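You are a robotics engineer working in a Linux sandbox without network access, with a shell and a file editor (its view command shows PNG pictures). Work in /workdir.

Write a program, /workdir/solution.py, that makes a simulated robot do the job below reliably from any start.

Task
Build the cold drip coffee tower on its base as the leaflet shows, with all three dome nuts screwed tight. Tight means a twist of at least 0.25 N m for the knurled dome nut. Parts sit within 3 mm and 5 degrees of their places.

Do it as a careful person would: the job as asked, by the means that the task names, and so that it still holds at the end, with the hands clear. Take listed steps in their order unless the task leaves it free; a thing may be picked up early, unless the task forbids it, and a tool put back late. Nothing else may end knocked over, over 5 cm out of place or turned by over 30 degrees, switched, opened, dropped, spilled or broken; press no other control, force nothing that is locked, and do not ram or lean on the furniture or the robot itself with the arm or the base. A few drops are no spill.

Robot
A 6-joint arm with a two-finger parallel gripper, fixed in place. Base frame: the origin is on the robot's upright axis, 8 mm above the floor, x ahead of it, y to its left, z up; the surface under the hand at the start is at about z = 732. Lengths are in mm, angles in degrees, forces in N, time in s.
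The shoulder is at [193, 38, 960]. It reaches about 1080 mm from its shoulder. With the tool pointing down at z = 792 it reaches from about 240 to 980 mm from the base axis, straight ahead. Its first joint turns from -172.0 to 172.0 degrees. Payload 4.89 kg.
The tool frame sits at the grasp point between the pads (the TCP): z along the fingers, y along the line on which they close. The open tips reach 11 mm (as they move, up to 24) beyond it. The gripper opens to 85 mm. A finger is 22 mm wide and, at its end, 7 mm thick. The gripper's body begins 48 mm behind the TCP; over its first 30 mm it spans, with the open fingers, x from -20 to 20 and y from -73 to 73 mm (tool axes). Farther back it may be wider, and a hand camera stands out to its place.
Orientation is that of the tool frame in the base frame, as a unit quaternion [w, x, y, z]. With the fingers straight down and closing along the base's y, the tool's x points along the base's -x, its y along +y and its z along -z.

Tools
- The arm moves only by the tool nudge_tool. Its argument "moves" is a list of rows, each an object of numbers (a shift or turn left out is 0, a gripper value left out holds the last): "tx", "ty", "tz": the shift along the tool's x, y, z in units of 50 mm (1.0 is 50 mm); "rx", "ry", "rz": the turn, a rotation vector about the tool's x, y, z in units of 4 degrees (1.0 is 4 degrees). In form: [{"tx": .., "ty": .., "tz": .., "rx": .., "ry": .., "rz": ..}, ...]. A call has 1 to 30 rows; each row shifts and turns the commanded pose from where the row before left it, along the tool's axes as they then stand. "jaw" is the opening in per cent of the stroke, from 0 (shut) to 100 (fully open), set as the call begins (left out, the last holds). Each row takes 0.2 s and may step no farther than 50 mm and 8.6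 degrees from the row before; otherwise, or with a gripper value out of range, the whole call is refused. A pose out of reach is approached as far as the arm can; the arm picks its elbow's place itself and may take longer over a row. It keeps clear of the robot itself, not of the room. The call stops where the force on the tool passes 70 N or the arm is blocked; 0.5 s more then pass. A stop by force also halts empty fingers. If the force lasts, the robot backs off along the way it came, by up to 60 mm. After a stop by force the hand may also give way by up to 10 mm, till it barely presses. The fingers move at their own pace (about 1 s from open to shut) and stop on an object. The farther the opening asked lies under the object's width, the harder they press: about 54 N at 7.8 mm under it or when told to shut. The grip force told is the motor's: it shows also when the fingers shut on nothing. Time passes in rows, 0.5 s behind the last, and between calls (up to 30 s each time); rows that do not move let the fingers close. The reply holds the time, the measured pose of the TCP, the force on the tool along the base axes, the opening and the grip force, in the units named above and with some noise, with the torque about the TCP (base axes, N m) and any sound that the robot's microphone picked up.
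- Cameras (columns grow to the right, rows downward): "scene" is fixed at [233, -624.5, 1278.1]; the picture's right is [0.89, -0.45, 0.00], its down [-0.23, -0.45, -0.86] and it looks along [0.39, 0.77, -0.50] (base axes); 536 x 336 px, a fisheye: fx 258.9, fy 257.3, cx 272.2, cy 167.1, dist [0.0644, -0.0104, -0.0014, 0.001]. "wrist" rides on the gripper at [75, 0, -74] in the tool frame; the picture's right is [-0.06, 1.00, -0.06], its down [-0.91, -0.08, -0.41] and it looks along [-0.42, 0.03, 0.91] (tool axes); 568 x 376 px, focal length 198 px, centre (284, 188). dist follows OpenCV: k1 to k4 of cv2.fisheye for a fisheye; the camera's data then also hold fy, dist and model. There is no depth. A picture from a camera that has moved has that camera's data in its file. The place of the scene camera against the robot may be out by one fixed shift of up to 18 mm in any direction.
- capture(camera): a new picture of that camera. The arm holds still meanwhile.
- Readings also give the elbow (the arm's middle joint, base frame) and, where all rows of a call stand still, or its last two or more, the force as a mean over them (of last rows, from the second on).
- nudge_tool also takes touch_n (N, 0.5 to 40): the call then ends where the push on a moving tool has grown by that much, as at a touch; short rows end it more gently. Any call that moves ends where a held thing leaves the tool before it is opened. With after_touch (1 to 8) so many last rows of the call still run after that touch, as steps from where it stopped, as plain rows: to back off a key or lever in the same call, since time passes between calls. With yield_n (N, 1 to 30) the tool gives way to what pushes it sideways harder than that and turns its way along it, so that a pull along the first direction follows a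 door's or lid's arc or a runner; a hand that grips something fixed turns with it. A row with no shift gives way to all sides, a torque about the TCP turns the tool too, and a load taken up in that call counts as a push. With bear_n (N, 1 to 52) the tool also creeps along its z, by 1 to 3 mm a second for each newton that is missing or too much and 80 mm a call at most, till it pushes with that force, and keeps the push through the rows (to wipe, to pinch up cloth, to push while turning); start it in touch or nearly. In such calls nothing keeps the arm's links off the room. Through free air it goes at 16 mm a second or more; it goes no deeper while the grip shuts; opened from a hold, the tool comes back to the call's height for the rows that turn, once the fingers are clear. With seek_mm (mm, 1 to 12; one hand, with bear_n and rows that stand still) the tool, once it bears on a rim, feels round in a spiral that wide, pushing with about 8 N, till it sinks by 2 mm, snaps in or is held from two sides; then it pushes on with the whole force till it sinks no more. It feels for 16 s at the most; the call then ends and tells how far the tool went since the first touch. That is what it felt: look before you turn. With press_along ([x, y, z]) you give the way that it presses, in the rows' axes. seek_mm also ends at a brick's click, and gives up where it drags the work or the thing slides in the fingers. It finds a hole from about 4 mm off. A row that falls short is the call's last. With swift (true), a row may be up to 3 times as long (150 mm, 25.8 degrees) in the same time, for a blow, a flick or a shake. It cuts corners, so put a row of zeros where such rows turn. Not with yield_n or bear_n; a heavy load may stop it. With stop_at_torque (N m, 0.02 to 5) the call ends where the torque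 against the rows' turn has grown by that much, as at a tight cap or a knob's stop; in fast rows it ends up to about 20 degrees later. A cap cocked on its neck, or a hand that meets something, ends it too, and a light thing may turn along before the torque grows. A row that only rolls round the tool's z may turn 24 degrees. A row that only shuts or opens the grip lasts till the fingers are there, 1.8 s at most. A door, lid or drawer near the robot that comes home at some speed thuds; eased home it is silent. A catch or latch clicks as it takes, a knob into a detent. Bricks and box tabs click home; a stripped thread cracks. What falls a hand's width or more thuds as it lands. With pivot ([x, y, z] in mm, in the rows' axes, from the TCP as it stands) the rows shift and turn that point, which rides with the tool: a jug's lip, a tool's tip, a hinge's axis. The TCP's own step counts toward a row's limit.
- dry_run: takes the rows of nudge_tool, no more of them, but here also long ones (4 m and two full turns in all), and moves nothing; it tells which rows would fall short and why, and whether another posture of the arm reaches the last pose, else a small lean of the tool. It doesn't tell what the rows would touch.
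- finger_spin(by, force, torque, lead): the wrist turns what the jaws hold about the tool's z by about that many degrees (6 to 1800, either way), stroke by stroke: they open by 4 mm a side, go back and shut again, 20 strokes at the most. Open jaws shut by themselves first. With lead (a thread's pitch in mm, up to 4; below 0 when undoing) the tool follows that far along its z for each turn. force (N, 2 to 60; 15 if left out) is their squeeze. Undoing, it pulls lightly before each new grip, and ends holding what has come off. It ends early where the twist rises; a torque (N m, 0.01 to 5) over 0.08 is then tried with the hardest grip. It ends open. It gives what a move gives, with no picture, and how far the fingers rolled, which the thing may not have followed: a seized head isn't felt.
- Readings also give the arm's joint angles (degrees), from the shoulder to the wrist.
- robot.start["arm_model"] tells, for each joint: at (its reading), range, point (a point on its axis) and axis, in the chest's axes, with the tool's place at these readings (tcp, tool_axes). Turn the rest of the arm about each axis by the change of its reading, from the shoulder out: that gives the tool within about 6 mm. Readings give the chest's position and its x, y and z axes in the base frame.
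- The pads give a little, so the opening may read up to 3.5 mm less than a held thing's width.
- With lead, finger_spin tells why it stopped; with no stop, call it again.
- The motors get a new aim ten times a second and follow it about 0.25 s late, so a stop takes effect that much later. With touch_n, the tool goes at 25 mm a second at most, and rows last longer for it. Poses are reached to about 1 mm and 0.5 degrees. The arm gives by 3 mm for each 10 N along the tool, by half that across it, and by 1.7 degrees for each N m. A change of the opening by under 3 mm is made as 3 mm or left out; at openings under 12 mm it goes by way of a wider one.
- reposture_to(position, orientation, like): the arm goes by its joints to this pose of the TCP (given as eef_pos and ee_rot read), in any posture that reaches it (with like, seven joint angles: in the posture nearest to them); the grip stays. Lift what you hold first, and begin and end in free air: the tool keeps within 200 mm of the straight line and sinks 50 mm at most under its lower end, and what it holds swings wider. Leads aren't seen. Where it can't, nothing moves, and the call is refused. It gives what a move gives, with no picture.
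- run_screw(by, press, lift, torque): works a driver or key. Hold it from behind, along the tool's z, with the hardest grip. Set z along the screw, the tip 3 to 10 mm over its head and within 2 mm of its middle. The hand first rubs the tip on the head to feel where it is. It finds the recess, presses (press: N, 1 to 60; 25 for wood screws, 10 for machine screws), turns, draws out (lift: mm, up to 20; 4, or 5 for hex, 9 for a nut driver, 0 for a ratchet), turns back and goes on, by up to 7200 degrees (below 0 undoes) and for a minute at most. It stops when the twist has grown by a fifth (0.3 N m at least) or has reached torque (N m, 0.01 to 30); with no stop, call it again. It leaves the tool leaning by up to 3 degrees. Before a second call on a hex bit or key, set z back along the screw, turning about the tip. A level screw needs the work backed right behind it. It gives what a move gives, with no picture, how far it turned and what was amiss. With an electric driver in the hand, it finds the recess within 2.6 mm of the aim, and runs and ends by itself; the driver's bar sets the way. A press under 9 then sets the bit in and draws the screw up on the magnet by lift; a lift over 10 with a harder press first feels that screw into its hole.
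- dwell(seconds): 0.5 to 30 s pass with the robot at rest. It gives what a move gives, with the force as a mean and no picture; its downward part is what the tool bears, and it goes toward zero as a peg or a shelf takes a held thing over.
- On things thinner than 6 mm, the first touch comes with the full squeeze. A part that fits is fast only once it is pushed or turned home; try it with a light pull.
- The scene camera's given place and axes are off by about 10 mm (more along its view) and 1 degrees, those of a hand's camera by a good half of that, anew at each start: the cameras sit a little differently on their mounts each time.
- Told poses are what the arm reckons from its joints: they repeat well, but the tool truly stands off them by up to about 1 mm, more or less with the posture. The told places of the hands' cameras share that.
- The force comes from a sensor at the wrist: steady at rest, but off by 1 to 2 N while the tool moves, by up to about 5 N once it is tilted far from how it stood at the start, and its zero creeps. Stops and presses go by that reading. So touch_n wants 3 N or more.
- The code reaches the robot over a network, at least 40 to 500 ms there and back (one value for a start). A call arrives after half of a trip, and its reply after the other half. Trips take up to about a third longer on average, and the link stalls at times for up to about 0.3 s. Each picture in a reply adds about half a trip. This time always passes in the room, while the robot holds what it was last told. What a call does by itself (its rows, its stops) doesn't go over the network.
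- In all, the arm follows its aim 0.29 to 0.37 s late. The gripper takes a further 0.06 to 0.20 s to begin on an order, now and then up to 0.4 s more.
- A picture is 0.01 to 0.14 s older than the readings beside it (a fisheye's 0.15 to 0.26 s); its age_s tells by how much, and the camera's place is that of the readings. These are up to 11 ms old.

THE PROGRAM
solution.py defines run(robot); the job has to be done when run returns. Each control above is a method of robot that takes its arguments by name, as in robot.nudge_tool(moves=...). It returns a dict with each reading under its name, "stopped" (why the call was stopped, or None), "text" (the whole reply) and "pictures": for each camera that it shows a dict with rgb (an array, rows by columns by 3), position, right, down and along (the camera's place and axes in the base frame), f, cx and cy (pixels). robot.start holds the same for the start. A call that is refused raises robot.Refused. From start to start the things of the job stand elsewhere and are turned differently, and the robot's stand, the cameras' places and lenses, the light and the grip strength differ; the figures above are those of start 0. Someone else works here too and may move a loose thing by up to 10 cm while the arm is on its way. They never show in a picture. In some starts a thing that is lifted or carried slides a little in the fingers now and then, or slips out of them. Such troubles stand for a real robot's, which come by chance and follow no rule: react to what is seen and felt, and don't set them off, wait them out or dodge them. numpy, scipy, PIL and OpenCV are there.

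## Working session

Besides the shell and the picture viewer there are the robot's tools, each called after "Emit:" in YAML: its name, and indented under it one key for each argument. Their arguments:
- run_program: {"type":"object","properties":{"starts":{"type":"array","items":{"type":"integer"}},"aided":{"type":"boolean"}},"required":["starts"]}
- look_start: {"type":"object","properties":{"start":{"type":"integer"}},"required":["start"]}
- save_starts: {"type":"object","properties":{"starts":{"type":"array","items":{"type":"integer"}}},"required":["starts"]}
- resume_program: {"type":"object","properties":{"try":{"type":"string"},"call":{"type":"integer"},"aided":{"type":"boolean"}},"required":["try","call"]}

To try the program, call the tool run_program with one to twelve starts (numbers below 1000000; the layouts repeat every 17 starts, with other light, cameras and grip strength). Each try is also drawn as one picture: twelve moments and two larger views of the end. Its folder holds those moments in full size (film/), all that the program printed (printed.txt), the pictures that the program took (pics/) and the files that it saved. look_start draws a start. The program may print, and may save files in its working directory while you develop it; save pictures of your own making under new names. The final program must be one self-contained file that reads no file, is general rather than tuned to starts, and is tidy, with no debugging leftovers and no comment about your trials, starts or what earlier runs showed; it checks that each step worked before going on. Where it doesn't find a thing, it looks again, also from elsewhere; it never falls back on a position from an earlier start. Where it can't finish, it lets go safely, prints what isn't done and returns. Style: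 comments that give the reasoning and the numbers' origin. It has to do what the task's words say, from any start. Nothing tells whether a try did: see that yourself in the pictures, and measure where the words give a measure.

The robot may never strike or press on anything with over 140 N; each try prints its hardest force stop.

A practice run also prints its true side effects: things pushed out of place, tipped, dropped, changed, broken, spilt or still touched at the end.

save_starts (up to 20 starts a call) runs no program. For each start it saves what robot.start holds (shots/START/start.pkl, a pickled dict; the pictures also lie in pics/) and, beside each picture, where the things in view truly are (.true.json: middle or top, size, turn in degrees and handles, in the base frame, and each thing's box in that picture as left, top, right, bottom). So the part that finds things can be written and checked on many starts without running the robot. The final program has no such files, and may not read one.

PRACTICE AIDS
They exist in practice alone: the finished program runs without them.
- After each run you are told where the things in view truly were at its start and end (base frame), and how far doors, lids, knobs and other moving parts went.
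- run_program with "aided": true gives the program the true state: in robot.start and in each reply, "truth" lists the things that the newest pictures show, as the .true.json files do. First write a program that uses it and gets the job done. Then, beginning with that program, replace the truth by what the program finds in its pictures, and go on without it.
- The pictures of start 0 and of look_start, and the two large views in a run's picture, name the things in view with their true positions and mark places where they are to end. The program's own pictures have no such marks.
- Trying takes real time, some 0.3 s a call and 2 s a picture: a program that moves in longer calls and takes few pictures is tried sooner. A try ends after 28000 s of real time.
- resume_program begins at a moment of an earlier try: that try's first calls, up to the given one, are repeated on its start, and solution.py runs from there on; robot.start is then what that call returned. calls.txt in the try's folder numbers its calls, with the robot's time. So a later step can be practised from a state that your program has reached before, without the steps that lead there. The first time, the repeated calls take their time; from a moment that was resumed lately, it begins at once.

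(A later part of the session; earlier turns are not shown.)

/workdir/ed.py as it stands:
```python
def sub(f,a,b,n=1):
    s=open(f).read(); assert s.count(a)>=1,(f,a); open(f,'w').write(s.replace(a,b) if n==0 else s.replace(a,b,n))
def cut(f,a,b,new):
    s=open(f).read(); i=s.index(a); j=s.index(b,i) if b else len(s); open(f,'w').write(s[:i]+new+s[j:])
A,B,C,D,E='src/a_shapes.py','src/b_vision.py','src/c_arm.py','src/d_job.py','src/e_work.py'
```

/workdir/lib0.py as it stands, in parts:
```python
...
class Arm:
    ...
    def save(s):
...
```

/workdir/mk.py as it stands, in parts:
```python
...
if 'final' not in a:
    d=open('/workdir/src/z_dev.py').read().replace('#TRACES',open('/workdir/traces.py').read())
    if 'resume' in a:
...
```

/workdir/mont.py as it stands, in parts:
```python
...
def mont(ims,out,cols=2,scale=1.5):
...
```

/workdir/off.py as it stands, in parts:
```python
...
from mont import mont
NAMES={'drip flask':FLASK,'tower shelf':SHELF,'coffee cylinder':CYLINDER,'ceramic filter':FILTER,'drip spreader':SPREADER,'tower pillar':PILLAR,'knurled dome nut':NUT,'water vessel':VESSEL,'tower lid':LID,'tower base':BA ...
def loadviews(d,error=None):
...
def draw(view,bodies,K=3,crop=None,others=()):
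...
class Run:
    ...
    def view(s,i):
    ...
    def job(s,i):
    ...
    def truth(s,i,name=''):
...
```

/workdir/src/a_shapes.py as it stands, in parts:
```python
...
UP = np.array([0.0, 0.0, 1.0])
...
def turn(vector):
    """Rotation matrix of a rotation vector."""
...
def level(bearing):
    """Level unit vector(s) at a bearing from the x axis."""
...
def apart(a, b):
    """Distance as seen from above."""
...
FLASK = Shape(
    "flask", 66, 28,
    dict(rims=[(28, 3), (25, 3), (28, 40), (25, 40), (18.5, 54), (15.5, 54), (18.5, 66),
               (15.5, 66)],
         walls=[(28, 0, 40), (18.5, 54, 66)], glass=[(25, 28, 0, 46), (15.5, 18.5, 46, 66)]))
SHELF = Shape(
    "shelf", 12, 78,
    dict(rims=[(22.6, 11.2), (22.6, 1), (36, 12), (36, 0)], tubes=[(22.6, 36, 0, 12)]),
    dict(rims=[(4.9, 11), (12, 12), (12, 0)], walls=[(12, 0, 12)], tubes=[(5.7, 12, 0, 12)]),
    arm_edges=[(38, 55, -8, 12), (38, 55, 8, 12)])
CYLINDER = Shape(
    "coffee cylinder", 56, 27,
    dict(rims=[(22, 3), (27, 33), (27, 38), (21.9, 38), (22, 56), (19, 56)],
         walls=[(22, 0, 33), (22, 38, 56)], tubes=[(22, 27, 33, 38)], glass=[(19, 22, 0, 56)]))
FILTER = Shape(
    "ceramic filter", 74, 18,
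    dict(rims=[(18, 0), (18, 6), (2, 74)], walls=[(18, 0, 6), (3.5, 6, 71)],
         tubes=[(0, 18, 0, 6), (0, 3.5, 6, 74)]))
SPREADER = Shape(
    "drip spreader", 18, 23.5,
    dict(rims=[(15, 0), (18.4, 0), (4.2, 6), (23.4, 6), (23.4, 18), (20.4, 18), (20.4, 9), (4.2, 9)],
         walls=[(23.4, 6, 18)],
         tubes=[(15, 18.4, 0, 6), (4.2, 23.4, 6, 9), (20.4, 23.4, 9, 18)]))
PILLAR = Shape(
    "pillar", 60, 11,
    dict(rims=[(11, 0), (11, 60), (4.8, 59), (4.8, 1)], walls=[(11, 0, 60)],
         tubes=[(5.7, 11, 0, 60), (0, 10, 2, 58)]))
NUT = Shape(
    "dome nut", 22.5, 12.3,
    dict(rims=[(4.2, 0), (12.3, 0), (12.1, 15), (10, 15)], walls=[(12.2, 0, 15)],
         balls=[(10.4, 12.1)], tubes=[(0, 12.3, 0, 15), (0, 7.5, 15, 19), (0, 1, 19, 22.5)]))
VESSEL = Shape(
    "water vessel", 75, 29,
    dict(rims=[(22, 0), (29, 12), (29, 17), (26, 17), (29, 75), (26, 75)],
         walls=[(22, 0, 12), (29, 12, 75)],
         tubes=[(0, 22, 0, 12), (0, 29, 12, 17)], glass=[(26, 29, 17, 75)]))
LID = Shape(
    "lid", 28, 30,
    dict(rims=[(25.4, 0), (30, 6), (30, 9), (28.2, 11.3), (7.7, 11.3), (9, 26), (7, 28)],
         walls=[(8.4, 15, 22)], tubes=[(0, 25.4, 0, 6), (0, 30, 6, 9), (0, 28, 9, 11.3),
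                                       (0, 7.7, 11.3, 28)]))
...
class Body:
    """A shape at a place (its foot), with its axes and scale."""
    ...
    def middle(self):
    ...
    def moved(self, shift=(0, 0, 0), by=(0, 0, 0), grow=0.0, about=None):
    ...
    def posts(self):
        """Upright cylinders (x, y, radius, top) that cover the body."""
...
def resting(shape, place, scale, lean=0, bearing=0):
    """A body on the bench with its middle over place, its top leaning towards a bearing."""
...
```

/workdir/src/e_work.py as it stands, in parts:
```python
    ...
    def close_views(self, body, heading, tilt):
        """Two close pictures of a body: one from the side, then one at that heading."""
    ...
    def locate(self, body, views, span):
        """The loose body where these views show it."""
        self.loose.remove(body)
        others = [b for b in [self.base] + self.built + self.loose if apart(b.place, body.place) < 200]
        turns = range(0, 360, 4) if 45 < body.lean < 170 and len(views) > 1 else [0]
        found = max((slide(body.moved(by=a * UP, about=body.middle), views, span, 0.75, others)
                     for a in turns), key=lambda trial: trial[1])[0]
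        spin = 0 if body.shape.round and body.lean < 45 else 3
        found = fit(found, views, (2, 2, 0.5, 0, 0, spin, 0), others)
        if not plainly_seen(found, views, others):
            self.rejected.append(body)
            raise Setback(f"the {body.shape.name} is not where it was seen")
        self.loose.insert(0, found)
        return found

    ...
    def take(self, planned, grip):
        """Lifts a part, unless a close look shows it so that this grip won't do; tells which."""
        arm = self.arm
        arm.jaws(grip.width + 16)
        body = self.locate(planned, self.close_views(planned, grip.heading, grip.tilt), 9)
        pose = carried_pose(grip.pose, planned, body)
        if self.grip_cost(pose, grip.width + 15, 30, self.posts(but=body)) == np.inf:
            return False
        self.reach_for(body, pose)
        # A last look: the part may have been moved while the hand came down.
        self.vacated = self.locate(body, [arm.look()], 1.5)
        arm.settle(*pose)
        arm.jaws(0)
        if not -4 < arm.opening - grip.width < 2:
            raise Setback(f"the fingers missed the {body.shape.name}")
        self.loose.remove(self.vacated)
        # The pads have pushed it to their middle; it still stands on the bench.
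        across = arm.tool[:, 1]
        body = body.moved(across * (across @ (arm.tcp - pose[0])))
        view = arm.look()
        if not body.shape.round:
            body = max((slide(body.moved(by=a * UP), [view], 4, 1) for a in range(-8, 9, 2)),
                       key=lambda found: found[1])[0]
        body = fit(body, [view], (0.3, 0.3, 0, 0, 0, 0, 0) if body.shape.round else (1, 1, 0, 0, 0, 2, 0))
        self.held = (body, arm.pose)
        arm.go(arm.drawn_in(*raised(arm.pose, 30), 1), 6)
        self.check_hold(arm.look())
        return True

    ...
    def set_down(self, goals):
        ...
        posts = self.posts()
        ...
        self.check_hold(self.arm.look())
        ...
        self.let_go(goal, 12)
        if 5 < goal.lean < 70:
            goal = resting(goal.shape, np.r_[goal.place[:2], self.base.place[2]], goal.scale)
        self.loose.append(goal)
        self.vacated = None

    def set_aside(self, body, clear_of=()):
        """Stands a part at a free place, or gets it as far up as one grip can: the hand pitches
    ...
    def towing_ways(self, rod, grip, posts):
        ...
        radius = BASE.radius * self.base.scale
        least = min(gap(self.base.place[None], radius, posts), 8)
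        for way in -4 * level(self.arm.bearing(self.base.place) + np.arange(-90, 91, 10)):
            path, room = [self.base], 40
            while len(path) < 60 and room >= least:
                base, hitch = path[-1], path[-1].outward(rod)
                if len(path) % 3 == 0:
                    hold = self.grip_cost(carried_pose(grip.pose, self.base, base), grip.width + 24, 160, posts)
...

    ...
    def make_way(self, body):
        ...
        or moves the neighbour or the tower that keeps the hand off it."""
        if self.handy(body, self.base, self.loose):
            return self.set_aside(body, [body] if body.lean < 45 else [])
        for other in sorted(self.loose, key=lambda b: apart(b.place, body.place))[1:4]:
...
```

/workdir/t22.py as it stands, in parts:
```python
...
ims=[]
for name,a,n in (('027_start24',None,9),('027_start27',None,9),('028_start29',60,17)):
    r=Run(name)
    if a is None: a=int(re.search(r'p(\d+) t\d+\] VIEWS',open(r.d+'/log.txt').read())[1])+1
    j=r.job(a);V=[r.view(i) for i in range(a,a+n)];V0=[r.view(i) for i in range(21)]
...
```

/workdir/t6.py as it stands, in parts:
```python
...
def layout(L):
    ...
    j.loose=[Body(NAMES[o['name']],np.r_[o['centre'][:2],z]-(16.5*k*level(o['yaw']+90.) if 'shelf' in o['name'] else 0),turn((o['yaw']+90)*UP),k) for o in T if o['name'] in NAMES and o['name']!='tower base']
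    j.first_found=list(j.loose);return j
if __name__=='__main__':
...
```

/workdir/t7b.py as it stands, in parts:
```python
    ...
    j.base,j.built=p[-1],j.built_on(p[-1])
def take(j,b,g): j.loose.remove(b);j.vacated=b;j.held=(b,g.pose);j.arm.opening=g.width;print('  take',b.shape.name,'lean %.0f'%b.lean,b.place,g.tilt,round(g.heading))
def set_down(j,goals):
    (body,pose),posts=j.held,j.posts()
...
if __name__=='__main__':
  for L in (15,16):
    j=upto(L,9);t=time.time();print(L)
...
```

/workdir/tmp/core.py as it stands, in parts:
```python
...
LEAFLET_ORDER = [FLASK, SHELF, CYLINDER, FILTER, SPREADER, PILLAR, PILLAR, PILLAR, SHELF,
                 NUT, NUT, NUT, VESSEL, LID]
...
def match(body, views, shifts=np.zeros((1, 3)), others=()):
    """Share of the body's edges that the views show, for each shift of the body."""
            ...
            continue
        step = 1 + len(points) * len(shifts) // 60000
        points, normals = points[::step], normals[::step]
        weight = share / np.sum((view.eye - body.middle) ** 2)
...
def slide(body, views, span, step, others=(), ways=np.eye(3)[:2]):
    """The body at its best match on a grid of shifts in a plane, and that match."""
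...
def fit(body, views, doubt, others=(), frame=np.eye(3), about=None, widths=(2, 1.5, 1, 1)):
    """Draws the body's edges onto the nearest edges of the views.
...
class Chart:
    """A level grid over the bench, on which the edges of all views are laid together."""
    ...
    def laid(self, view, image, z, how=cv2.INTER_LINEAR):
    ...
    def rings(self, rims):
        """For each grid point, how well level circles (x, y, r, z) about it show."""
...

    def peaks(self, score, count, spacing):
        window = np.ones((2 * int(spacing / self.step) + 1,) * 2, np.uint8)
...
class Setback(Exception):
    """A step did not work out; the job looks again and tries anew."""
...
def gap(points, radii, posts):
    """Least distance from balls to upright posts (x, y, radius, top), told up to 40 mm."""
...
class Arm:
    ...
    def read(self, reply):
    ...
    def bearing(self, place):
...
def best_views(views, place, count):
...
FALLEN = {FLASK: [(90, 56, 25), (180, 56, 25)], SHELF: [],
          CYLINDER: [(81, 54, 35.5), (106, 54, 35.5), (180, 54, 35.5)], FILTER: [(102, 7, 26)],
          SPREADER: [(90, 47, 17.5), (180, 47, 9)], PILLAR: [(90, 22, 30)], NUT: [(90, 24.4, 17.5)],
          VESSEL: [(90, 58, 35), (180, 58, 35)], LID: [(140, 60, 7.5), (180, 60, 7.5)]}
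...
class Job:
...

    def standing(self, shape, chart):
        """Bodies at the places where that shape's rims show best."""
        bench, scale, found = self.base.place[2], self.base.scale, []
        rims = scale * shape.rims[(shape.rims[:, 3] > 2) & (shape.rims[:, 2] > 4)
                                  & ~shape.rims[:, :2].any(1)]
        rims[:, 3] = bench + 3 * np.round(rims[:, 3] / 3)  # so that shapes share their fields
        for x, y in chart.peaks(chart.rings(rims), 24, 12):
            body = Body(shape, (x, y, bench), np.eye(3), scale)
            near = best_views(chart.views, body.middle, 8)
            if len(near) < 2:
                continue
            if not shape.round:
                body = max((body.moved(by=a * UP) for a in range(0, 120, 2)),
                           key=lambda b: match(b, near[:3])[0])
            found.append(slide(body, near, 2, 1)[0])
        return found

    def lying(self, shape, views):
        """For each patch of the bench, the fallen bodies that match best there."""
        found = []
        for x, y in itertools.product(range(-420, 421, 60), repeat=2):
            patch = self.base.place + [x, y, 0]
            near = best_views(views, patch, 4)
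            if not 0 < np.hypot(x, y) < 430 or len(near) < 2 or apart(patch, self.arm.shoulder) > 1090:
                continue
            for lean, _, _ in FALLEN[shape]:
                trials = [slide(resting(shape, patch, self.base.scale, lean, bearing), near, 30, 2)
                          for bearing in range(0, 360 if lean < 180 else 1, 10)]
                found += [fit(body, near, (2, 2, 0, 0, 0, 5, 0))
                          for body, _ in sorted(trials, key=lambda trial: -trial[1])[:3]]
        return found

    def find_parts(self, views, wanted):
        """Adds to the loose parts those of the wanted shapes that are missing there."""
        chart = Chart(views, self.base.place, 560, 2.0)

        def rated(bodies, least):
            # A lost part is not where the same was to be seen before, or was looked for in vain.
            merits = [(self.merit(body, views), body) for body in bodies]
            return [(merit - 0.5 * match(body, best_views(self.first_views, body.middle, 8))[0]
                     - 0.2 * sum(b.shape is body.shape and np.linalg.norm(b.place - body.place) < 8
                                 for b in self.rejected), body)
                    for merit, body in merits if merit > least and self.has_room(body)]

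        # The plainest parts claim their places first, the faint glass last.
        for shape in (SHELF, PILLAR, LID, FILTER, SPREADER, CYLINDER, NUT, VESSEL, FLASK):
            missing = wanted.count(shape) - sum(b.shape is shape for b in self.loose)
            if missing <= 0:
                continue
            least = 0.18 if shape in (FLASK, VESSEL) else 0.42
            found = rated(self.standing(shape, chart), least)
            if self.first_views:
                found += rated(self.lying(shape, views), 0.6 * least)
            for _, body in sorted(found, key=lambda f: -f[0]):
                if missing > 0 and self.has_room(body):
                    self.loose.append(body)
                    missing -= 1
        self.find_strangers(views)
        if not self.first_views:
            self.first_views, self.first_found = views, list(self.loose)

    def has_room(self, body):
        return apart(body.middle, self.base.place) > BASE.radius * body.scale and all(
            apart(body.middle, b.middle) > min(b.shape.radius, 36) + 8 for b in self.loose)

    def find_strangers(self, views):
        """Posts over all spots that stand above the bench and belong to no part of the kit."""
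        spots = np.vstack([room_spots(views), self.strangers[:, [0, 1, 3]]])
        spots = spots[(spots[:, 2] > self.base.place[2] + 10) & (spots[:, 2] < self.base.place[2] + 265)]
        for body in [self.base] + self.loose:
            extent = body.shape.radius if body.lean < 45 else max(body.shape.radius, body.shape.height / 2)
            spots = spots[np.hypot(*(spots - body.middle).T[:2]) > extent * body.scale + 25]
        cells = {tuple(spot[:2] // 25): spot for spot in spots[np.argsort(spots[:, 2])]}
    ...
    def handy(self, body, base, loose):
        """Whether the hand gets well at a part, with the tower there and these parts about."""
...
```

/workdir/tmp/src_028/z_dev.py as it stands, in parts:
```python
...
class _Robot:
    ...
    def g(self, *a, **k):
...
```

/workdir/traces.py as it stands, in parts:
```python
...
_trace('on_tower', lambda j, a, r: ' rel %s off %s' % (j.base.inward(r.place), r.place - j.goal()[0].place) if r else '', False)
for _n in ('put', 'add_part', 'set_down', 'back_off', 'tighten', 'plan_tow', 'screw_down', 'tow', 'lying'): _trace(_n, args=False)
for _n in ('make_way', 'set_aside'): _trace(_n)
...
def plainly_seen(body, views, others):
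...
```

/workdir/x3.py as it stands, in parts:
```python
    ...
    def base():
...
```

View /workdir/tmp/m.png

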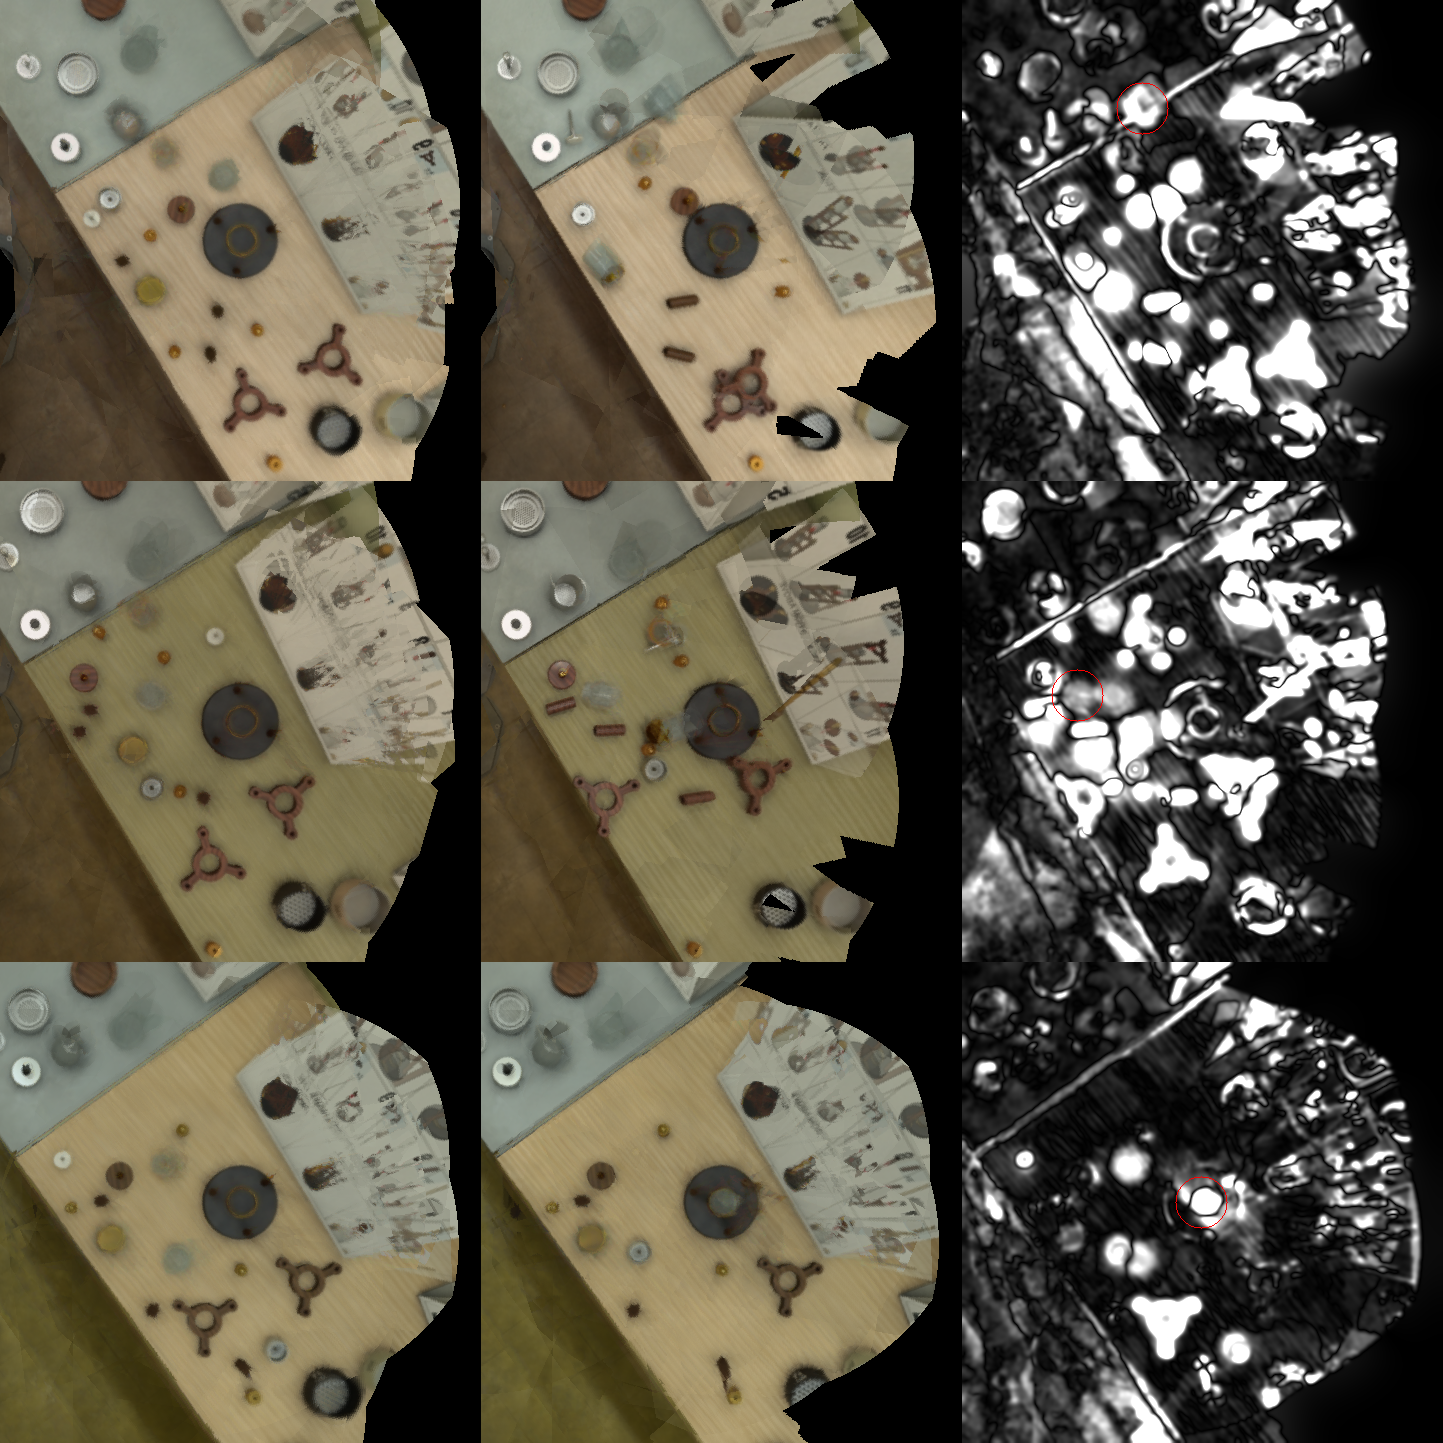

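```bash
cd /workdir && cat > tmp/e32.py <<'EOF'
import sys; sys.path.insert(0,'/workdir')
from ed import *
sub(B,'''    def peaks(self, score, count, spacing):''','''    def blots(self, views, z):
        """For each grid point, how far its colour in most views is from that of the bench round it."""
        layers = [self.laid(v, v.rgb * v.free[..., None], z, cv2.INTER_NEAREST) for v in views]
        photo = np.ma.median(np.ma.masked_equal(layers, 0), 0).filled(0).astype(np.uint8)
        bare = cv2.medianBlur(photo, 2 * int(70 / self.step) + 1)  # wider than any solid part
        contrast = np.log((photo + 8.0) / (bare + 8.0)) * (photo > 0) * (bare > 0)
        return np.linalg.norm(cv2.GaussianBlur(contrast, (0, 0), 5 / self.step), axis=2)

    def clear_of(self, bodies, margin):
        """Which grid points lie off these bodies."""
        clear = np.ones((self.size, self.size), np.uint8)
        for x, y, radius, _ in np.vstack([body.posts() for body in bodies]):
            at = np.round(([x, y] - self.corner) / self.step).astype(int)
            cv2.circle(clear, at.tolist(), int((radius + margin) / self.step), 0, -1)
        return clear

    def peaks(self, score, count, spacing):''')
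EOF
python3 tmp/e32.py; ls runs | grep -E "^02[5-7]"; for d in runs/02[4-7]*; do echo $d $(grep -c VIEWS $d/log.txt) $(grep -c CLOSE $d/log.txt); done
cat > t23.py <<'EOF'
from off import *
import re
ims=[]
def tb(o,j):
    sh=NAMES[o['name']];c=np.r_[o['centre'][:2],j.base.place[2]]
    if sh is SHELF: return Body(sh,c-16.5*j.base.scale*level(o['yaw']+90.),turn((o['yaw']+90)*UP),j.base.scale)
    return Body(sh,c,np.eye(3),j.base.scale*(max(1,sh.height/2/sh.radius) if o.get('tilt',0)>45 else 1))
for name,a,n,shs in (('027_start24',None,9,[FLASK]),('027_start27',None,9,[FLASK]),('028_start29',60,17,[SPREADER]),('028_start21',None,17,[SHELF])):
    r=Run(name);L=open(r.d+'/log.txt').read()
    if a is None: a=int(re.search(r'p(\d+) t\d+\] (VIEWS|!! add_part)',L)[1])+1
    j=r.job(a);V=[r.view(i) for i in range(a,a+n)];V0=[r.view(i) for i in range(21)];first=r.job(21).loose
    T={tuple(np.round(np.array(o['centre'])/4)):o for i in range(a,a+n) for o in r.truth(i) if o['name'] in NAMES and o['name']!='tower base' and o['centre'][2]>700}
    ch=Chart(V,j.base.place,480,2.0);z=j.base.place[2]+10;t=time.time()
    now,old=np.minimum(ch.blots(V,z),.3),np.minimum(ch.blots(V0,z),.3)*ch.clear_of(first+[j.base],25)
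    old=cv2.dilate(old,np.ones((15,15)))
    loose=j.loose if n==17 else [tb(o,j) for o in T.values() if NAMES[o['name']] is not shs[0]]
    c=cv2.GaussianBlur((now-old)*ch.clear_of(loose+[j.base],10),(0,0),3);print(name,'%.1fs'%(time.time()-t))
    f=lambda c:np.repeat((c*800).clip(0,255).astype(np.uint8)[...,None],3,2)
    C=f(c)
    for o in T.values():
        if NAMES[o['name']] is shs[0]: cv2.circle(C,tuple(((np.array(o['centre'][:2])-ch.corner)/2).astype(int)),26,(255,0,0))
    for k,p in enumerate(ch.peaks(c,10,25)): cv2.putText(C,str(k),tuple(((p-ch.corner)/2).astype(int)),0,.5,(0,255,0))
    ims+=[f(now),C]
Image.fromarray(np.vstack([np.hstack(ims[i::2]) for i in (0,1)])).resize((1500,750)).save('tmp/m.png')
EOF
python3 t23.py
```

```text
025_start33
026_start29
026_start32
027_start24
027_start26
027_start27
027_start30
runs/024_start29 0 0
runs/025_start33 0 0
runs/026_start29 0 0
runs/026_start32 0 0
runs/027_start24 1 4
runs/027_start26 1 0
runs/027_start27 1 9
runs/027_start30 1 0
027_start24 1.0s
027_start27 0.9s
028_start29 1.1s
028_start21 1.1s
```

View /workdir/tmp/m.png

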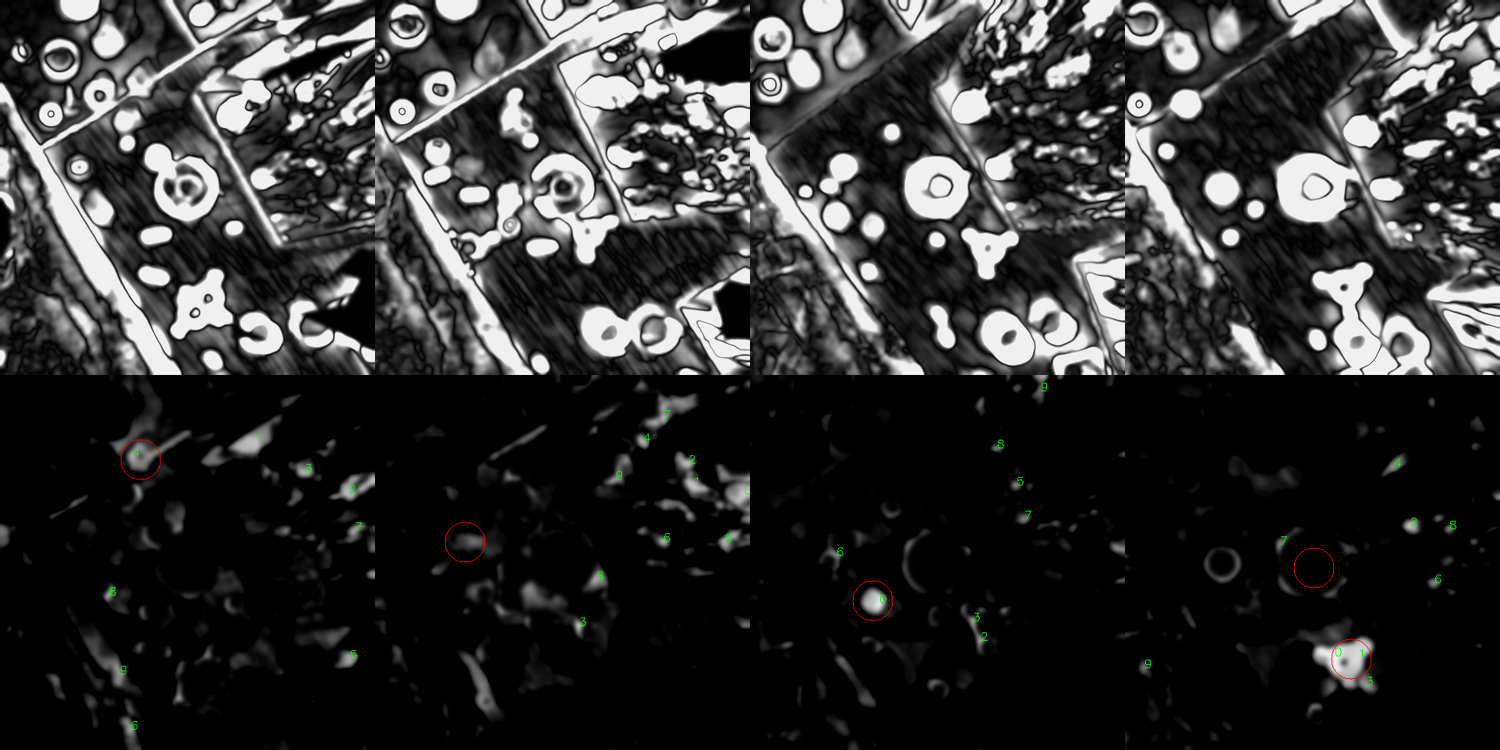

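```bash
cd /workdir && cat > tmp/e33.py <<'EOF'
import sys; sys.path.insert(0,'/workdir')
from ed import *
sub(B,'''        step = 1 + len(points) * len(shifts) // 60000
''','''        step = 1 + len(points) // max(60000 // len(shifts), 90)
''')
sub(B,'''        """For each grid point, how far its colour in most views is from that of the bench round it."""''',
'''        """For each grid point, how far its colour in most views is from that of the bench round
        it: under 0.1 for wood grain, 0.3 or so for glass, and 1 for anything plainer."""''')
sub(B,'''        return np.linalg.norm(cv2.GaussianBlur(contrast, (0, 0), 5 / self.step), axis=2)
''','''        contrast = np.linalg.norm(cv2.GaussianBlur(contrast, (0, 0), 5 / self.step), axis=2)
        return np.minimum(contrast / 0.3, 1)
''')
cut(D,'''    def lying(self''','''    def has_room''','''    def find_parts(self, views, wanted):
        """Adds to the loose parts those of the wanted shapes that are missing there."""
        chart = Chart(views, self.base.place, 560, 2.0)

        def missing(shape):
            return wanted.count(shape) > sum(b.shape is shape for b in self.loose)

        def merit(body):
            in_vain = sum(b.shape is body.shape and apart(b.place, body.place) < 8 for b in self.rejected)
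            return self.merit(body, views) - 0.12 * in_vain

        # The plainest parts claim their places first, the faint glass last.
        for shape in (SHELF, PILLAR, LID, FILTER, SPREADER, CYLINDER, NUT, VESSEL, FLASK):
            if missing(shape) and self.first_views and FALLEN[shape]:
                self.seek_lost(shape, chart)
            found = [(merit(body), body) for body in self.standing(shape, chart)] if missing(shape) else []
            for score, body in sorted(found, key=lambda f: -f[0]):
                if (missing(shape) and self.has_room(body)
                        and score > (0.18 if shape in (FLASK, VESSEL) else 0.42)):
                    self.loose.append(body)
        self.find_strangers(views)
        if not self.first_views:
            self.first_views, self.first_found = views, list(self.loose)

    def seek_lost(self, shape, chart):
        """Looks closely at the blots that are new on the bench, for a part that has fallen or
        has been moved."""
        bench, found = self.base.place[2], []
        old = chart.blots(self.first_views, bench + 10) * chart.clear_of([self.first_base] + self.first_found, 25)
        new = chart.blots(chart.views, bench + 10) - cv2.dilate(old, np.ones((15, 15)))
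        new = cv2.GaussianBlur(new * chart.clear_of([self.base] + self.loose, 10), (0, 0),
                               shape.radius / 2 / chart.step)
        for x, y in chart.peaks(new - 0.12, 4, 30):
            if apart((x, y), self.arm.shoulder) < 1090 and all(score < 0.55 for score, _ in found):
                found += self.identify(shape, np.array([x, y, bench]))
        if found:
            self.loose.append(max(found, key=lambda f: f[0])[1])

    def identify(self, shape, spot):
        """The part near that spot, whichever way up it lies, and its match; none if it is not there."""
        rests = [[resting(shape, spot, self.base.scale, lean, a) for a in range(0, 360 if lean % 180 else 1, 6)]
                 for lean in [0] + [rest[0] for rest in FALLEN[shape]]]
        tallest = max((bodies[0] for bodies in rests), key=lambda body: body.top)
        views, others = self.close_views(tallest, self.arm.bearing(spot), 15), self.near(spot)
        span, found = max(shape.radius, shape.height / 2) + 6, []
        for bodies in rests:
            trials = sorted((slide(body, views, span, 1.2, others) for body in bodies), key=lambda t: -t[1])
            for body, _ in trials[:6]:
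                body = fit(body, views, (2, 2, 0.5, 0, 0, 4 * (len(bodies) > 1), 0), others)
                # Of the many ways to lie, one fits better by chance than the one way to stand.
                found.append((match(body, views, others=others)[0] - 0.06 * (body.lean > 45), body))
        score, body = max(found, key=lambda f: f[0])
        return [(score, body)] if plainly_seen(body, views, others) and self.has_room(body) else []

    def near(self, place):
        return [b for b in [self.base] + self.built + self.loose if apart(b.place, place) < 200]

''')
sub(E,'''        others = [b for b in [self.base] + self.built + self.loose if apart(b.place, body.place) < 200]
''','''        others = self.near(body.place)
''')
sub('traces.py',"'tow', 'lying')","'tow', 'identify', 'seek_lost')")
EOF
python3 tmp/e33.py
cat > t24.py <<'EOF'
from off import *
import re
ims=[];rng=np.random.default_rng(1)
_ps=plainly_seen
cases=[]
for name in ('027_start24','027_start27'):
    r=Run(name)
    for m in re.finditer(r'p(\d+) t\d+\] CLOSE (.*)',open(r.d+'/log.txt').read()): cases.append((r,int(m[1]),eval(m[2])))
r=Run('028_start29');cases.append((r,80,r.truth(80,'spreader')[0]))
for p in (105,130): cases.append((r,p,r.truth(p,'spreader')[0]))
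for r,p,o in cases:
    sh=NAMES[o['name']]
    if o['centre'][2]<700 or sh is SHELF: continue
    j=r.job(p);j.loose=[];V=[r.view(p-1),r.view(p)];j.close_views=lambda *a:V;j.has_room=lambda b:True;t=time.time()
    import off;off.plainly_seen=lambda *a:True
    s,b=j.identify(sh,np.r_[o['centre'][:2]+rng.normal(0,5,2),j.base.place[2]])[0]
    print(sh.name,o.get('tilt'),'lean %.0f score %.2f off %.0f seen %s %.0fs'%(b.lean,s,apart(b.middle,o['centre']),_ps(b,V,[j.base]),time.time()-t),flush=True)
    ims+=[draw(V[1],[b],2,70)]
mont(ims,'tmp/m.png',5,1)
EOF
python3 t24.py
```

```text
flask 92 lean 90 score 0.18 off 0 seen True 4s
ceramic filter 102 lean 102 score 0.43 off 1 seen True 3s
pillar 90 lean 90 score 0.79 off 0 seen True 3s
flask 91 lean 90 score 0.19 off 1 seen True 4s
coffee cylinder 180 lean 180 score 0.41 off 1 seen True 5s
ceramic filter 102 lean 102 score 0.55 off 1 seen True 3s
pillar 90 lean 90 score 0.69 off 0 seen True 3s
pillar 90 lean 90 score 0.72 off 1 seen True 3s
pillar 90 lean 90 score 0.68 off 1 seen True 3s
water vessel 90 lean 90 score 0.43 off 0 seen True 5s
dome nut 90 lean 90 score 0.64 off 0 seen True 1s
drip spreader 0 lean 0 score 0.84 off 0 seen True 2s
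drip spreader 0 lean 0 score 0.86 off 1 seen True 2s
drip spreader 0 lean 0 score 0.82 off 0 seen True 2s
```

View /workdir/tmp/m.png

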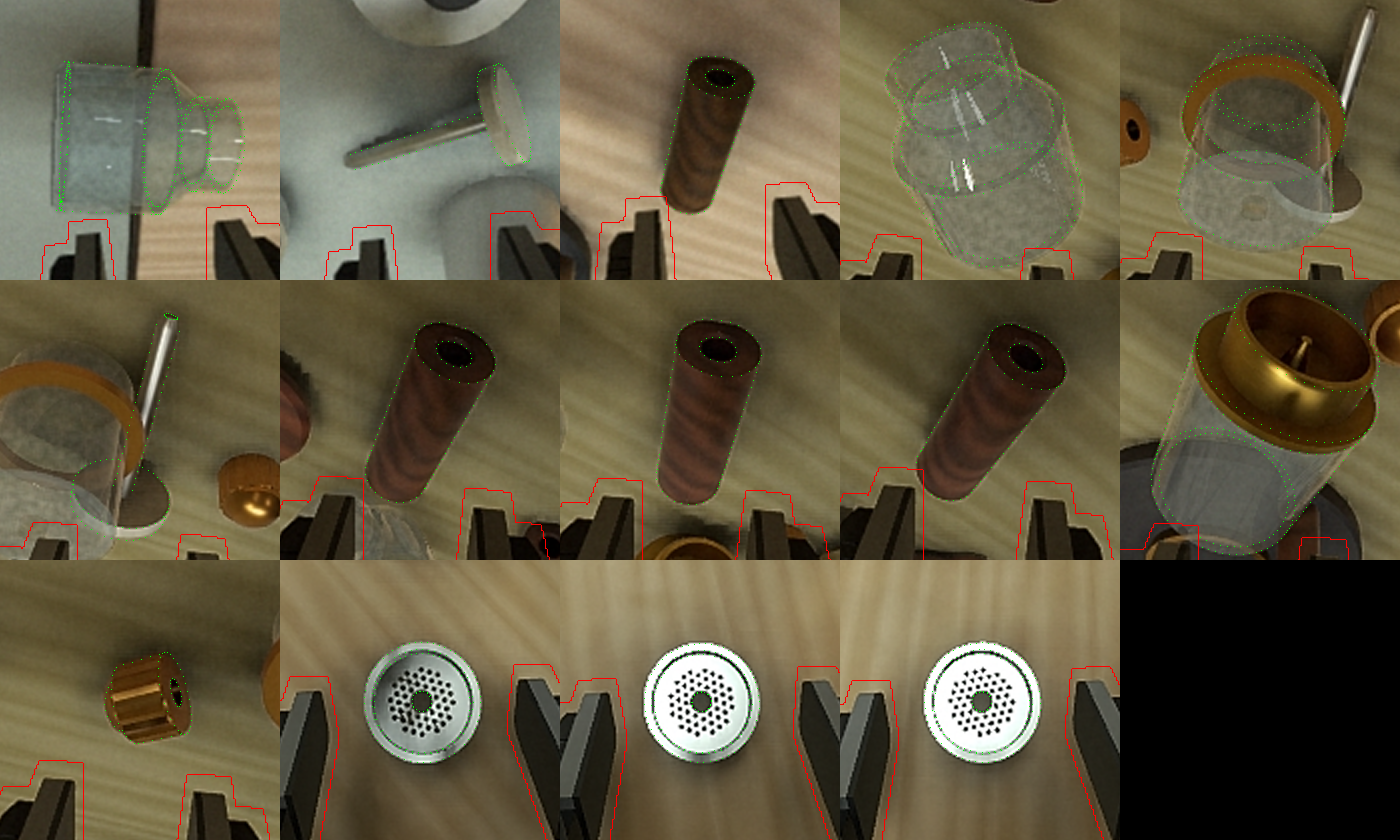

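```bash
cd /workdir && cat > tmp/e34.py <<'EOF'
import sys; sys.path.insert(0,'/workdir')
from ed import *
sub(E,'''        if 5 < goal.lean < 70:
            goal = resting(goal.shape, np.r_[goal.place[:2], self.base.place[2]], goal.scale)
        self.loose.append(goal)
        self.vacated = None
''','''        self.vacated = None
        self.loose += [body for _, body in self.identify(goal.shape, goal.middle[:2])]
''')
sub(D,'''        for x, y in chart.peaks(new - 0.12, 4, 30):
            if apart((x, y), self.arm.shoulder) < 1090 and all(score < 0.55 for score, _ in found):
                found += self.identify(shape, np.array([x, y, bench]))
''','''        for spot in chart.peaks(new - 0.12, 4, 30):
            if apart(spot, self.arm.shoulder) < 1090 and all(score < 0.55 for score, _ in found):
                found += self.identify(shape, spot)
''')
sub(D,'''        rests = [[resting(shape, spot,''','''        spot = np.r_[spot, self.base.place[2]]
        rests = [[resting(shape, spot,''')
sub(E,'''        least = min(gap(self.base.place[None], radius, posts), 8)
''','''        least = min(gap(self.base.place[None], radius, posts), 8)
        # The bench may end soon beyond the patch that the kit covered.
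        sides = level(np.arange(0, 360, 10.0)).T
        kit = np.vstack([b.posts() for b in [self.first_base] + self.first_found])
        bounds = (kit[:, :3] @ sides + kit[:, 2:3]).max(0) + 25 - radius
''')
sub(E,'''            while len(path) < 60 and room >= least:''','''            while len(path) < 60 and room >= least and (path[-1].place @ sides < bounds).all():''')
sub(E,'''        if self.handy(body, self.base, self.loose):
            return self.set_aside(body, [body] if''','''        body = self.locate(body, self.close_views(body, self.arm.bearing(body.place), 15), 9)
        if self.handy(body, self.base, self.loose):
            return self.set_aside(body, [body] if''')
sub('t6.py','j.first_found=list(j.loose)','j.first_base=j.base;j.first_found=list(j.loose)')
sub('t7b.py','for L in (15,16):','for L in (0,2,4,6,11,12,15,16):')
sub('t7b.py',"round(g.heading))\n","round(g.heading));return True\n")
EOF
python3 tmp/e34.py; python3 t7b.py 2>&1 | cut -c1-170
```

```text
0
  tow len 15 tilt 45 h-9 room 40 [-42.14  18.48   0.  ] -15 [True, True, True, True, True]
  2s
2
  tow len 12 tilt 45 h-5 room 38 [-32.39  12.76   0.  ] -12 [True, True, True, True, True]
  1s
4
  tow len 27 tilt 45 h31 room 19 [-91.97 -42.81   0.  ] 10 [True, True, True, True, True]
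  1s
6
  tow len 9 tilt 45 h-1 room 27 [-28.39  -1.06   0.  ] 7 [True, True, True, True, True]
  2s
11
  tow len 48 tilt 45 h68 room 21 [-150.98 -108.54    0.  ] -12 [True, True, True, True]
  2s
12
  tow len 12 tilt 45 h-0 room 40 [-41.39  -2.01   0.  ] -8 [True, True, True, True, True]
  2s
15
  take water vessel lean 0 [ 829. -259.  737.] 0 -19
  down [906.9  179.51 737.  ] lean 0 h15 t0 low 45.1
  tow len 45 tilt 45 h43 room 26 [-142.74  -63.28    0.  ] -34 [True, True, True, True, True]
  24s
16
  tow len 36 tilt 45 h-43 room 31 [-107.93   70.08    0.  ] 25 [True, True, True, True, True]
  2s
```

```bash
cd /workdir && python3 -c "import off"; python3 chk.py tmp/core.py; cat > t25.py <<'EOF'
# seek_lost on logged re-surveys, with the close look mocked
from off import *
import re
for name in sys.argv[1:]:
    r=Run(name);L=open(r.d+'/log.txt').read();V0=[r.view(i) for i in range(21)]
    for m in list(re.finditer(r'p(\d+) t\d+\] survey',L))[1:4]:
        p=int(m[1]);j=r.job(p);V=[r.view(i) for i in range(p-16,p+1)];j.first_views=V0;j.first_base=r.job(22).base
        def identify(sh,spot):
            T=[o for i in range(p-16,p+1) for o in r.truth(i) if NAMES.get(o['name']) is sh]
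            print('   look',sh.name,spot,round(min(apart(spot,o['centre']) for o in T)));return []
        j.identify=identify;print(name,p,len(j.built));n=len(j.loose);j.find_parts(V,LEAFLET_ORDER[len(j.built):]);print('   standing',[(b.shape.name,b.place) for b in j.loose[n:]])
EOF
python3 t25.py 028_start21 028_start27 028_start29 028_start33 028_start28 028_start32; ./mk.py
```

```text
undefined self in top
unused globals {'run'}
unused members set()
028_start21 113 8
   standing [('shelf', array([1048.9 ,  288.06,  733.26]))]
028_start21 135 8
   standing [('shelf', array([1030.97,  273.11,  732.89]))]
028_start21 189 11
   look dome nut [976.15 421.01] 374
   look dome nut [1006.15   -4.99] 86
   look dome nut [960.15 -54.99] 31
   standing [('dome nut', array([587.15, -66.99, 733.25]))]
028_start27 122 9
   look dome nut [ 693.16 -109.33] 2
   look dome nut [1109.16  -33.33] 423
   look dome nut [ 285.16 -149.33] 279
   look dome nut [1095.16 -117.33] 402
   standing [('dome nut', array([ 692.16, -110.33,  740.29]))]
028_start29 76 4
   look drip spreader [761.23  -9.78] 8
   standing [('drip spreader', array([754.23, -11.78, 738.85]))]
028_start29 103 4
   look drip spreader [809.16  -5.85] 1
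   look drip spreader [517.16 218.15] 369
   look drip spreader [ 879.16 -671.85] 669
   standing [('drip spreader', array([811.16,  -6.85, 738.79]))]
028_start29 128 4
   look drip spreader [809.43  30.07] 18
   look drip spreader [527.43 226.07] 340
   look drip spreader [463.43 298.07] 433
   look drip spreader [359.43 448.07] 608
   standing [('drip spreader', array([816.43,  47.07, 738.76]))]
028_start32 57 2
   look coffee cylinder [ 966.46 -306.16] 9
   look coffee cylinder [582.46 429.84] 821
   look coffee cylinder [512.46 339.84] 781
   standing [('coffee cylinder', array([ 962.46, -296.16,  737.21]))]
1880 lines
```

```bash
cd /workdir && cat > tmp/e35.py <<'EOF'
import sys; sys.path.insert(0,'/workdir')
from ed import *
cut(D,'''    def standing(self''','''    def has_room''','''    def standing(self, shape, chart):
        """The upright parts of one shape that there seem to be, the likeliest first."""
        bench, scale, found = self.base.place[2], self.base.scale, []
        rims = scale * shape.rims[(shape.rims[:, 3] > 2) & (shape.rims[:, 2] > 4)
                                  & ~shape.rims[:, :2].any(1)]
        rims[:, 3] = bench + 3 * np.round(rims[:, 3] / 3)  # so that shapes share their fields
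        for x, y in chart.peaks(chart.rings(rims), 24, 12):
            body = Body(shape, (x, y, bench), np.eye(3), scale)
            near = best_views(chart.views, body.middle, 8)
            if len(near) < 2:
                continue
            if not shape.round:
                body = max((body.moved(by=a * UP) for a in range(0, 120, 2)),
                           key=lambda b: match(b, near[:3])[0])
            body = slide(body, near, 2, 1)[0]
            found.append((self.merit(body, chart.views) - self.distrust(body), body))
        return [body for merit, body in sorted(found, key=lambda f: -f[0])
                if merit > (0.18 if shape in (FLASK, VESSEL) else 0.42)]

    def distrust(self, body):
        return 0.12 * sum(b.shape is body.shape and apart(b.place, body.place) < 8 for b in self.rejected)

    def find_parts(self, views, wanted):
        """Adds to the loose parts those of the wanted shapes that are missing there."""
        chart = Chart(views, self.base.place, 560, 2.0)
        # The plainest parts claim their places first, the faint glass last.
        for shape in (SHELF, PILLAR, LID, FILTER, SPREADER, CYLINDER, NUT, VESSEL, FLASK):
            missing = wanted.count(shape) - sum(b.shape is shape for b in self.loose)
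            guesses = self.standing(shape, chart) if missing > 0 else []
            for _ in range(missing):
                guesses = [body for body in guesses if self.has_room(body)]
                self.loose += (self.seek_lost(shape, chart, guesses) if self.first_views else guesses)[:1]
        self.find_strangers(views)
        if not self.first_views:
            self.first_views, self.first_found = views, list(self.loose)

    def seek_lost(self, shape, chart, guesses):
        """Looks closely at the best guesses, and at the blots that are new on the bench, for a part
        that has fallen or has been moved; returns what it finds, the likeliest first."""
        z, found = self.base.place[2] + 10, []
        old = chart.blots(self.first_views, z) * chart.clear_of([self.first_base] + self.first_found, 25)
        new = chart.blots(chart.views, z) - cv2.dilate(old, np.ones((7, 7)))
        new = cv2.GaussianBlur(np.maximum(new, 0) * chart.clear_of([self.base] + self.loose, 10),
                               (0, 0), shape.radius / 2 / chart.step)
        for spot in [body.place[:2] for body in guesses[:2]] + list(chart.peaks(new - 0.15, 4, 30)):
            if apart(spot, self.arm.shoulder) < 1090 and all(score < 0.65 for score, _ in found):
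                novelty = new[tuple(chart.index(spot)[::-1])]
                found += [(score + 0.3 * novelty - self.distrust(body), body)
                          for score, body in self.identify(shape, spot) if body.lean < 45 or novelty > 0.15]
        return [body for _, body in sorted(found, key=lambda f: -f[0])]

    def identify(self, shape, spot):
        """Looks closely for a part near a spot, whichever way up it lies: [(match, body)] or []."""
        spot, found = np.r_[spot, self.base.place[2]], []
        rests = [[resting(shape, spot, self.base.scale, lean, bearing)
                  for bearing in (range(0, 360 if lean % 180 else 1, 6) if shape.round else range(0, 120, 2))]
                 for lean in [0] + [rest[0] for rest in FALLEN[shape]]]
        tallest = max((bodies[0] for bodies in rests), key=lambda body: body.top)
        views, others = self.close_views(tallest, self.arm.bearing(spot), 15), self.near(spot)
        span = min(max(shape.radius, shape.height / 2), 40) + 6
        for bodies in rests:
            trials = sorted((slide(body, views, span, 1.2, others) for body in bodies), key=lambda t: -t[1])
            for body, _ in trials[:6]:
                body = fit(body, views, (2, 2, 0.5, 0, 0, 4 * (len(bodies) > 1), 0), others)
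                # Of the many ways to lie, one fits better by chance than the one way to stand.
                found.append((match(body, views, others=others)[0] - 0.06 * (body.lean > 45), body))
        score, body = max(found, key=lambda f: f[0])
        return [(score, body)] if plainly_seen(body, views, others) and self.has_room(body) else []

    def near(self, place):
        return [b for b in [self.base] + self.built + self.loose if apart(b.place, place) < 200]

''')
sub(B,'''            at = np.round(([x, y] - self.corner) / self.step).astype(int)
            cv2.circle(clear, at.tolist(), int((radius + margin) / self.step), 0, -1)
        return clear
''','''            cv2.circle(clear, self.index((x, y)), int((radius + margin) / self.step), 0, -1)
        return clear

    def index(self, spot):
        return np.clip(np.round((spot - self.corner) / self.step), 0, self.size - 1).astype(int).tolist()
''')
sub(E,'''        if not -4 < arm.opening - grip.width < 2:
            raise Setback(f"the fingers missed the {body.shape.name}")
        self.loose.remove(self.vacated)
''','''        self.loose.remove(self.vacated)
        if not -4 < arm.opening - grip.width < 2:
            self.rejected.append(body)
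            raise Setback(f"the fingers missed the {body.shape.name}")
''')
EOF
python3 tmp/e35.py; python3 t25.py 028_start21 028_start27 028_start29  028_start32; sed -i 's/np.r_\[o\[.centre.\]\[:2\]+rng.normal(0,5,2),j.base.place\[2\]\]/o["centre"][:2]+rng.normal(0,5,2)/' t24.py; python3 t24.py | head -4
```

```text
028_start21 113 8
   look shelf [1048.9   288.06] 18
   look shelf [1043.9   279.06] 18
   look shelf [457.9  563.06] 669
   look shelf [697.9  587.06] 479
   standing []
028_start21 135 8
   look shelf [1030.97  273.11] 17
   look shelf [1025.97  267.11] 18
   look shelf [453.97 587.11] 673
   standing []
028_start21 189 11
   look dome nut [587.15 -66.99] 1
   look dome nut [976.15 421.01] 374
   look dome nut [974.15 417.01] 370
   look dome nut [1006.15   -4.99] 86
   look dome nut [960.15 -56.99] 32
   standing []
028_start27 122 9
   look dome nut [ 692.16 -110.33] 1
   look dome nut [793.16 474.67] 324
   look dome nut [ 693.16 -109.33] 2
   look dome nut [ 285.16 -155.33] 279
   look dome nut [1109.16  -31.33] 424
   look dome nut [ 989.16 -231.33] 320
   standing []
028_start29 76 4
   look drip spreader [754.23 -11.78] 0
   look drip spreader [761.23  -9.78] 8
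   standing []
028_start29 103 4
   look drip spreader [811.16  -6.85] 1
   look drip spreader [811.16  -7.85] 2
   look drip spreader [505.16 228.15] 384
   look drip spreader [ 883.16 -655.85] 654
   standing []
028_start29 128 4
   look drip spreader [816.43  47.07] 0
   look drip spreader [811.43  32.07] 16
   look drip spreader [529.43 234.07] 342
   look drip spreader [359.43 434.07] 599
   look drip spreader [481.43 350.07] 451
   standing []
028_start32 57 2
   look coffee cylinder [ 962.46 -296.16] 2
   look coffee cylinder [ 968.46 -306.16] 10
   look coffee cylinder [584.46 429.84] 820
   look coffee cylinder [510.46 337.84] 780
   standing []
flask 92 lean 90 score 0.18 off 0 seen True 4s
ceramic filter 102 lean 102 score 0.43 off 1 seen True 3s
pillar 90 lean 90 score 0.79 off 0 seen True 3s
flask 91 lean 90 score 0.19 off 1 seen True 4sTraceback (most recent call last):
  File "/workdir/t24.py", line 17, in <module>
    print(sh.name,o.get('tilt'),'lean %.0f score %.2f off %.0f seen %s %.0fs'%(b.lean,s,apart(b.middle,o['centre']),_ps(b,V,[j.base]),time.time()-t),flush=True)
    ~~~~~^^^^^^^^^^^^^^^^^^^^^^^^^^^^^^^^^^^^^^^^^^^^^^^^^^^^^^^^^^^^^^^^^^^^^^^^^^^^^^^^^^^^^^^^^^^^^^^^^^^^^^^^^^^^^^^^^^^^^^^^^^^^^^^^^^^^^^^^^^^^^^^^^^^^^^^
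BrokenPipeError: [Errno 32] Broken pipe
Exception ignored on flushing sys.stdout:
BrokenPipeError: [Errno 32] Broken pipe
```

```bash
cd /workdir && python3 - <<'EOF'
from ed import *
sub(D,'''            if apart(spot, self.arm.shoulder) < 1090 and all(score < 0.65 for score, _ in found):
''','''            in_range = 350 < apart(spot, self.arm.shoulder) < 1090 and apart(spot, self.first_base.place) < 480
            if in_range and all(score < 0.65 for score, _ in found):
''')
EOF
python3 -c "import off"; python3 chk.py tmp/core.py; ./mk.py; rm -rf tmp/src_029; cp -r src tmp/src_029
```

```text
undefined self in top
unused globals {'run'}
unused members set()
1881 lines
```

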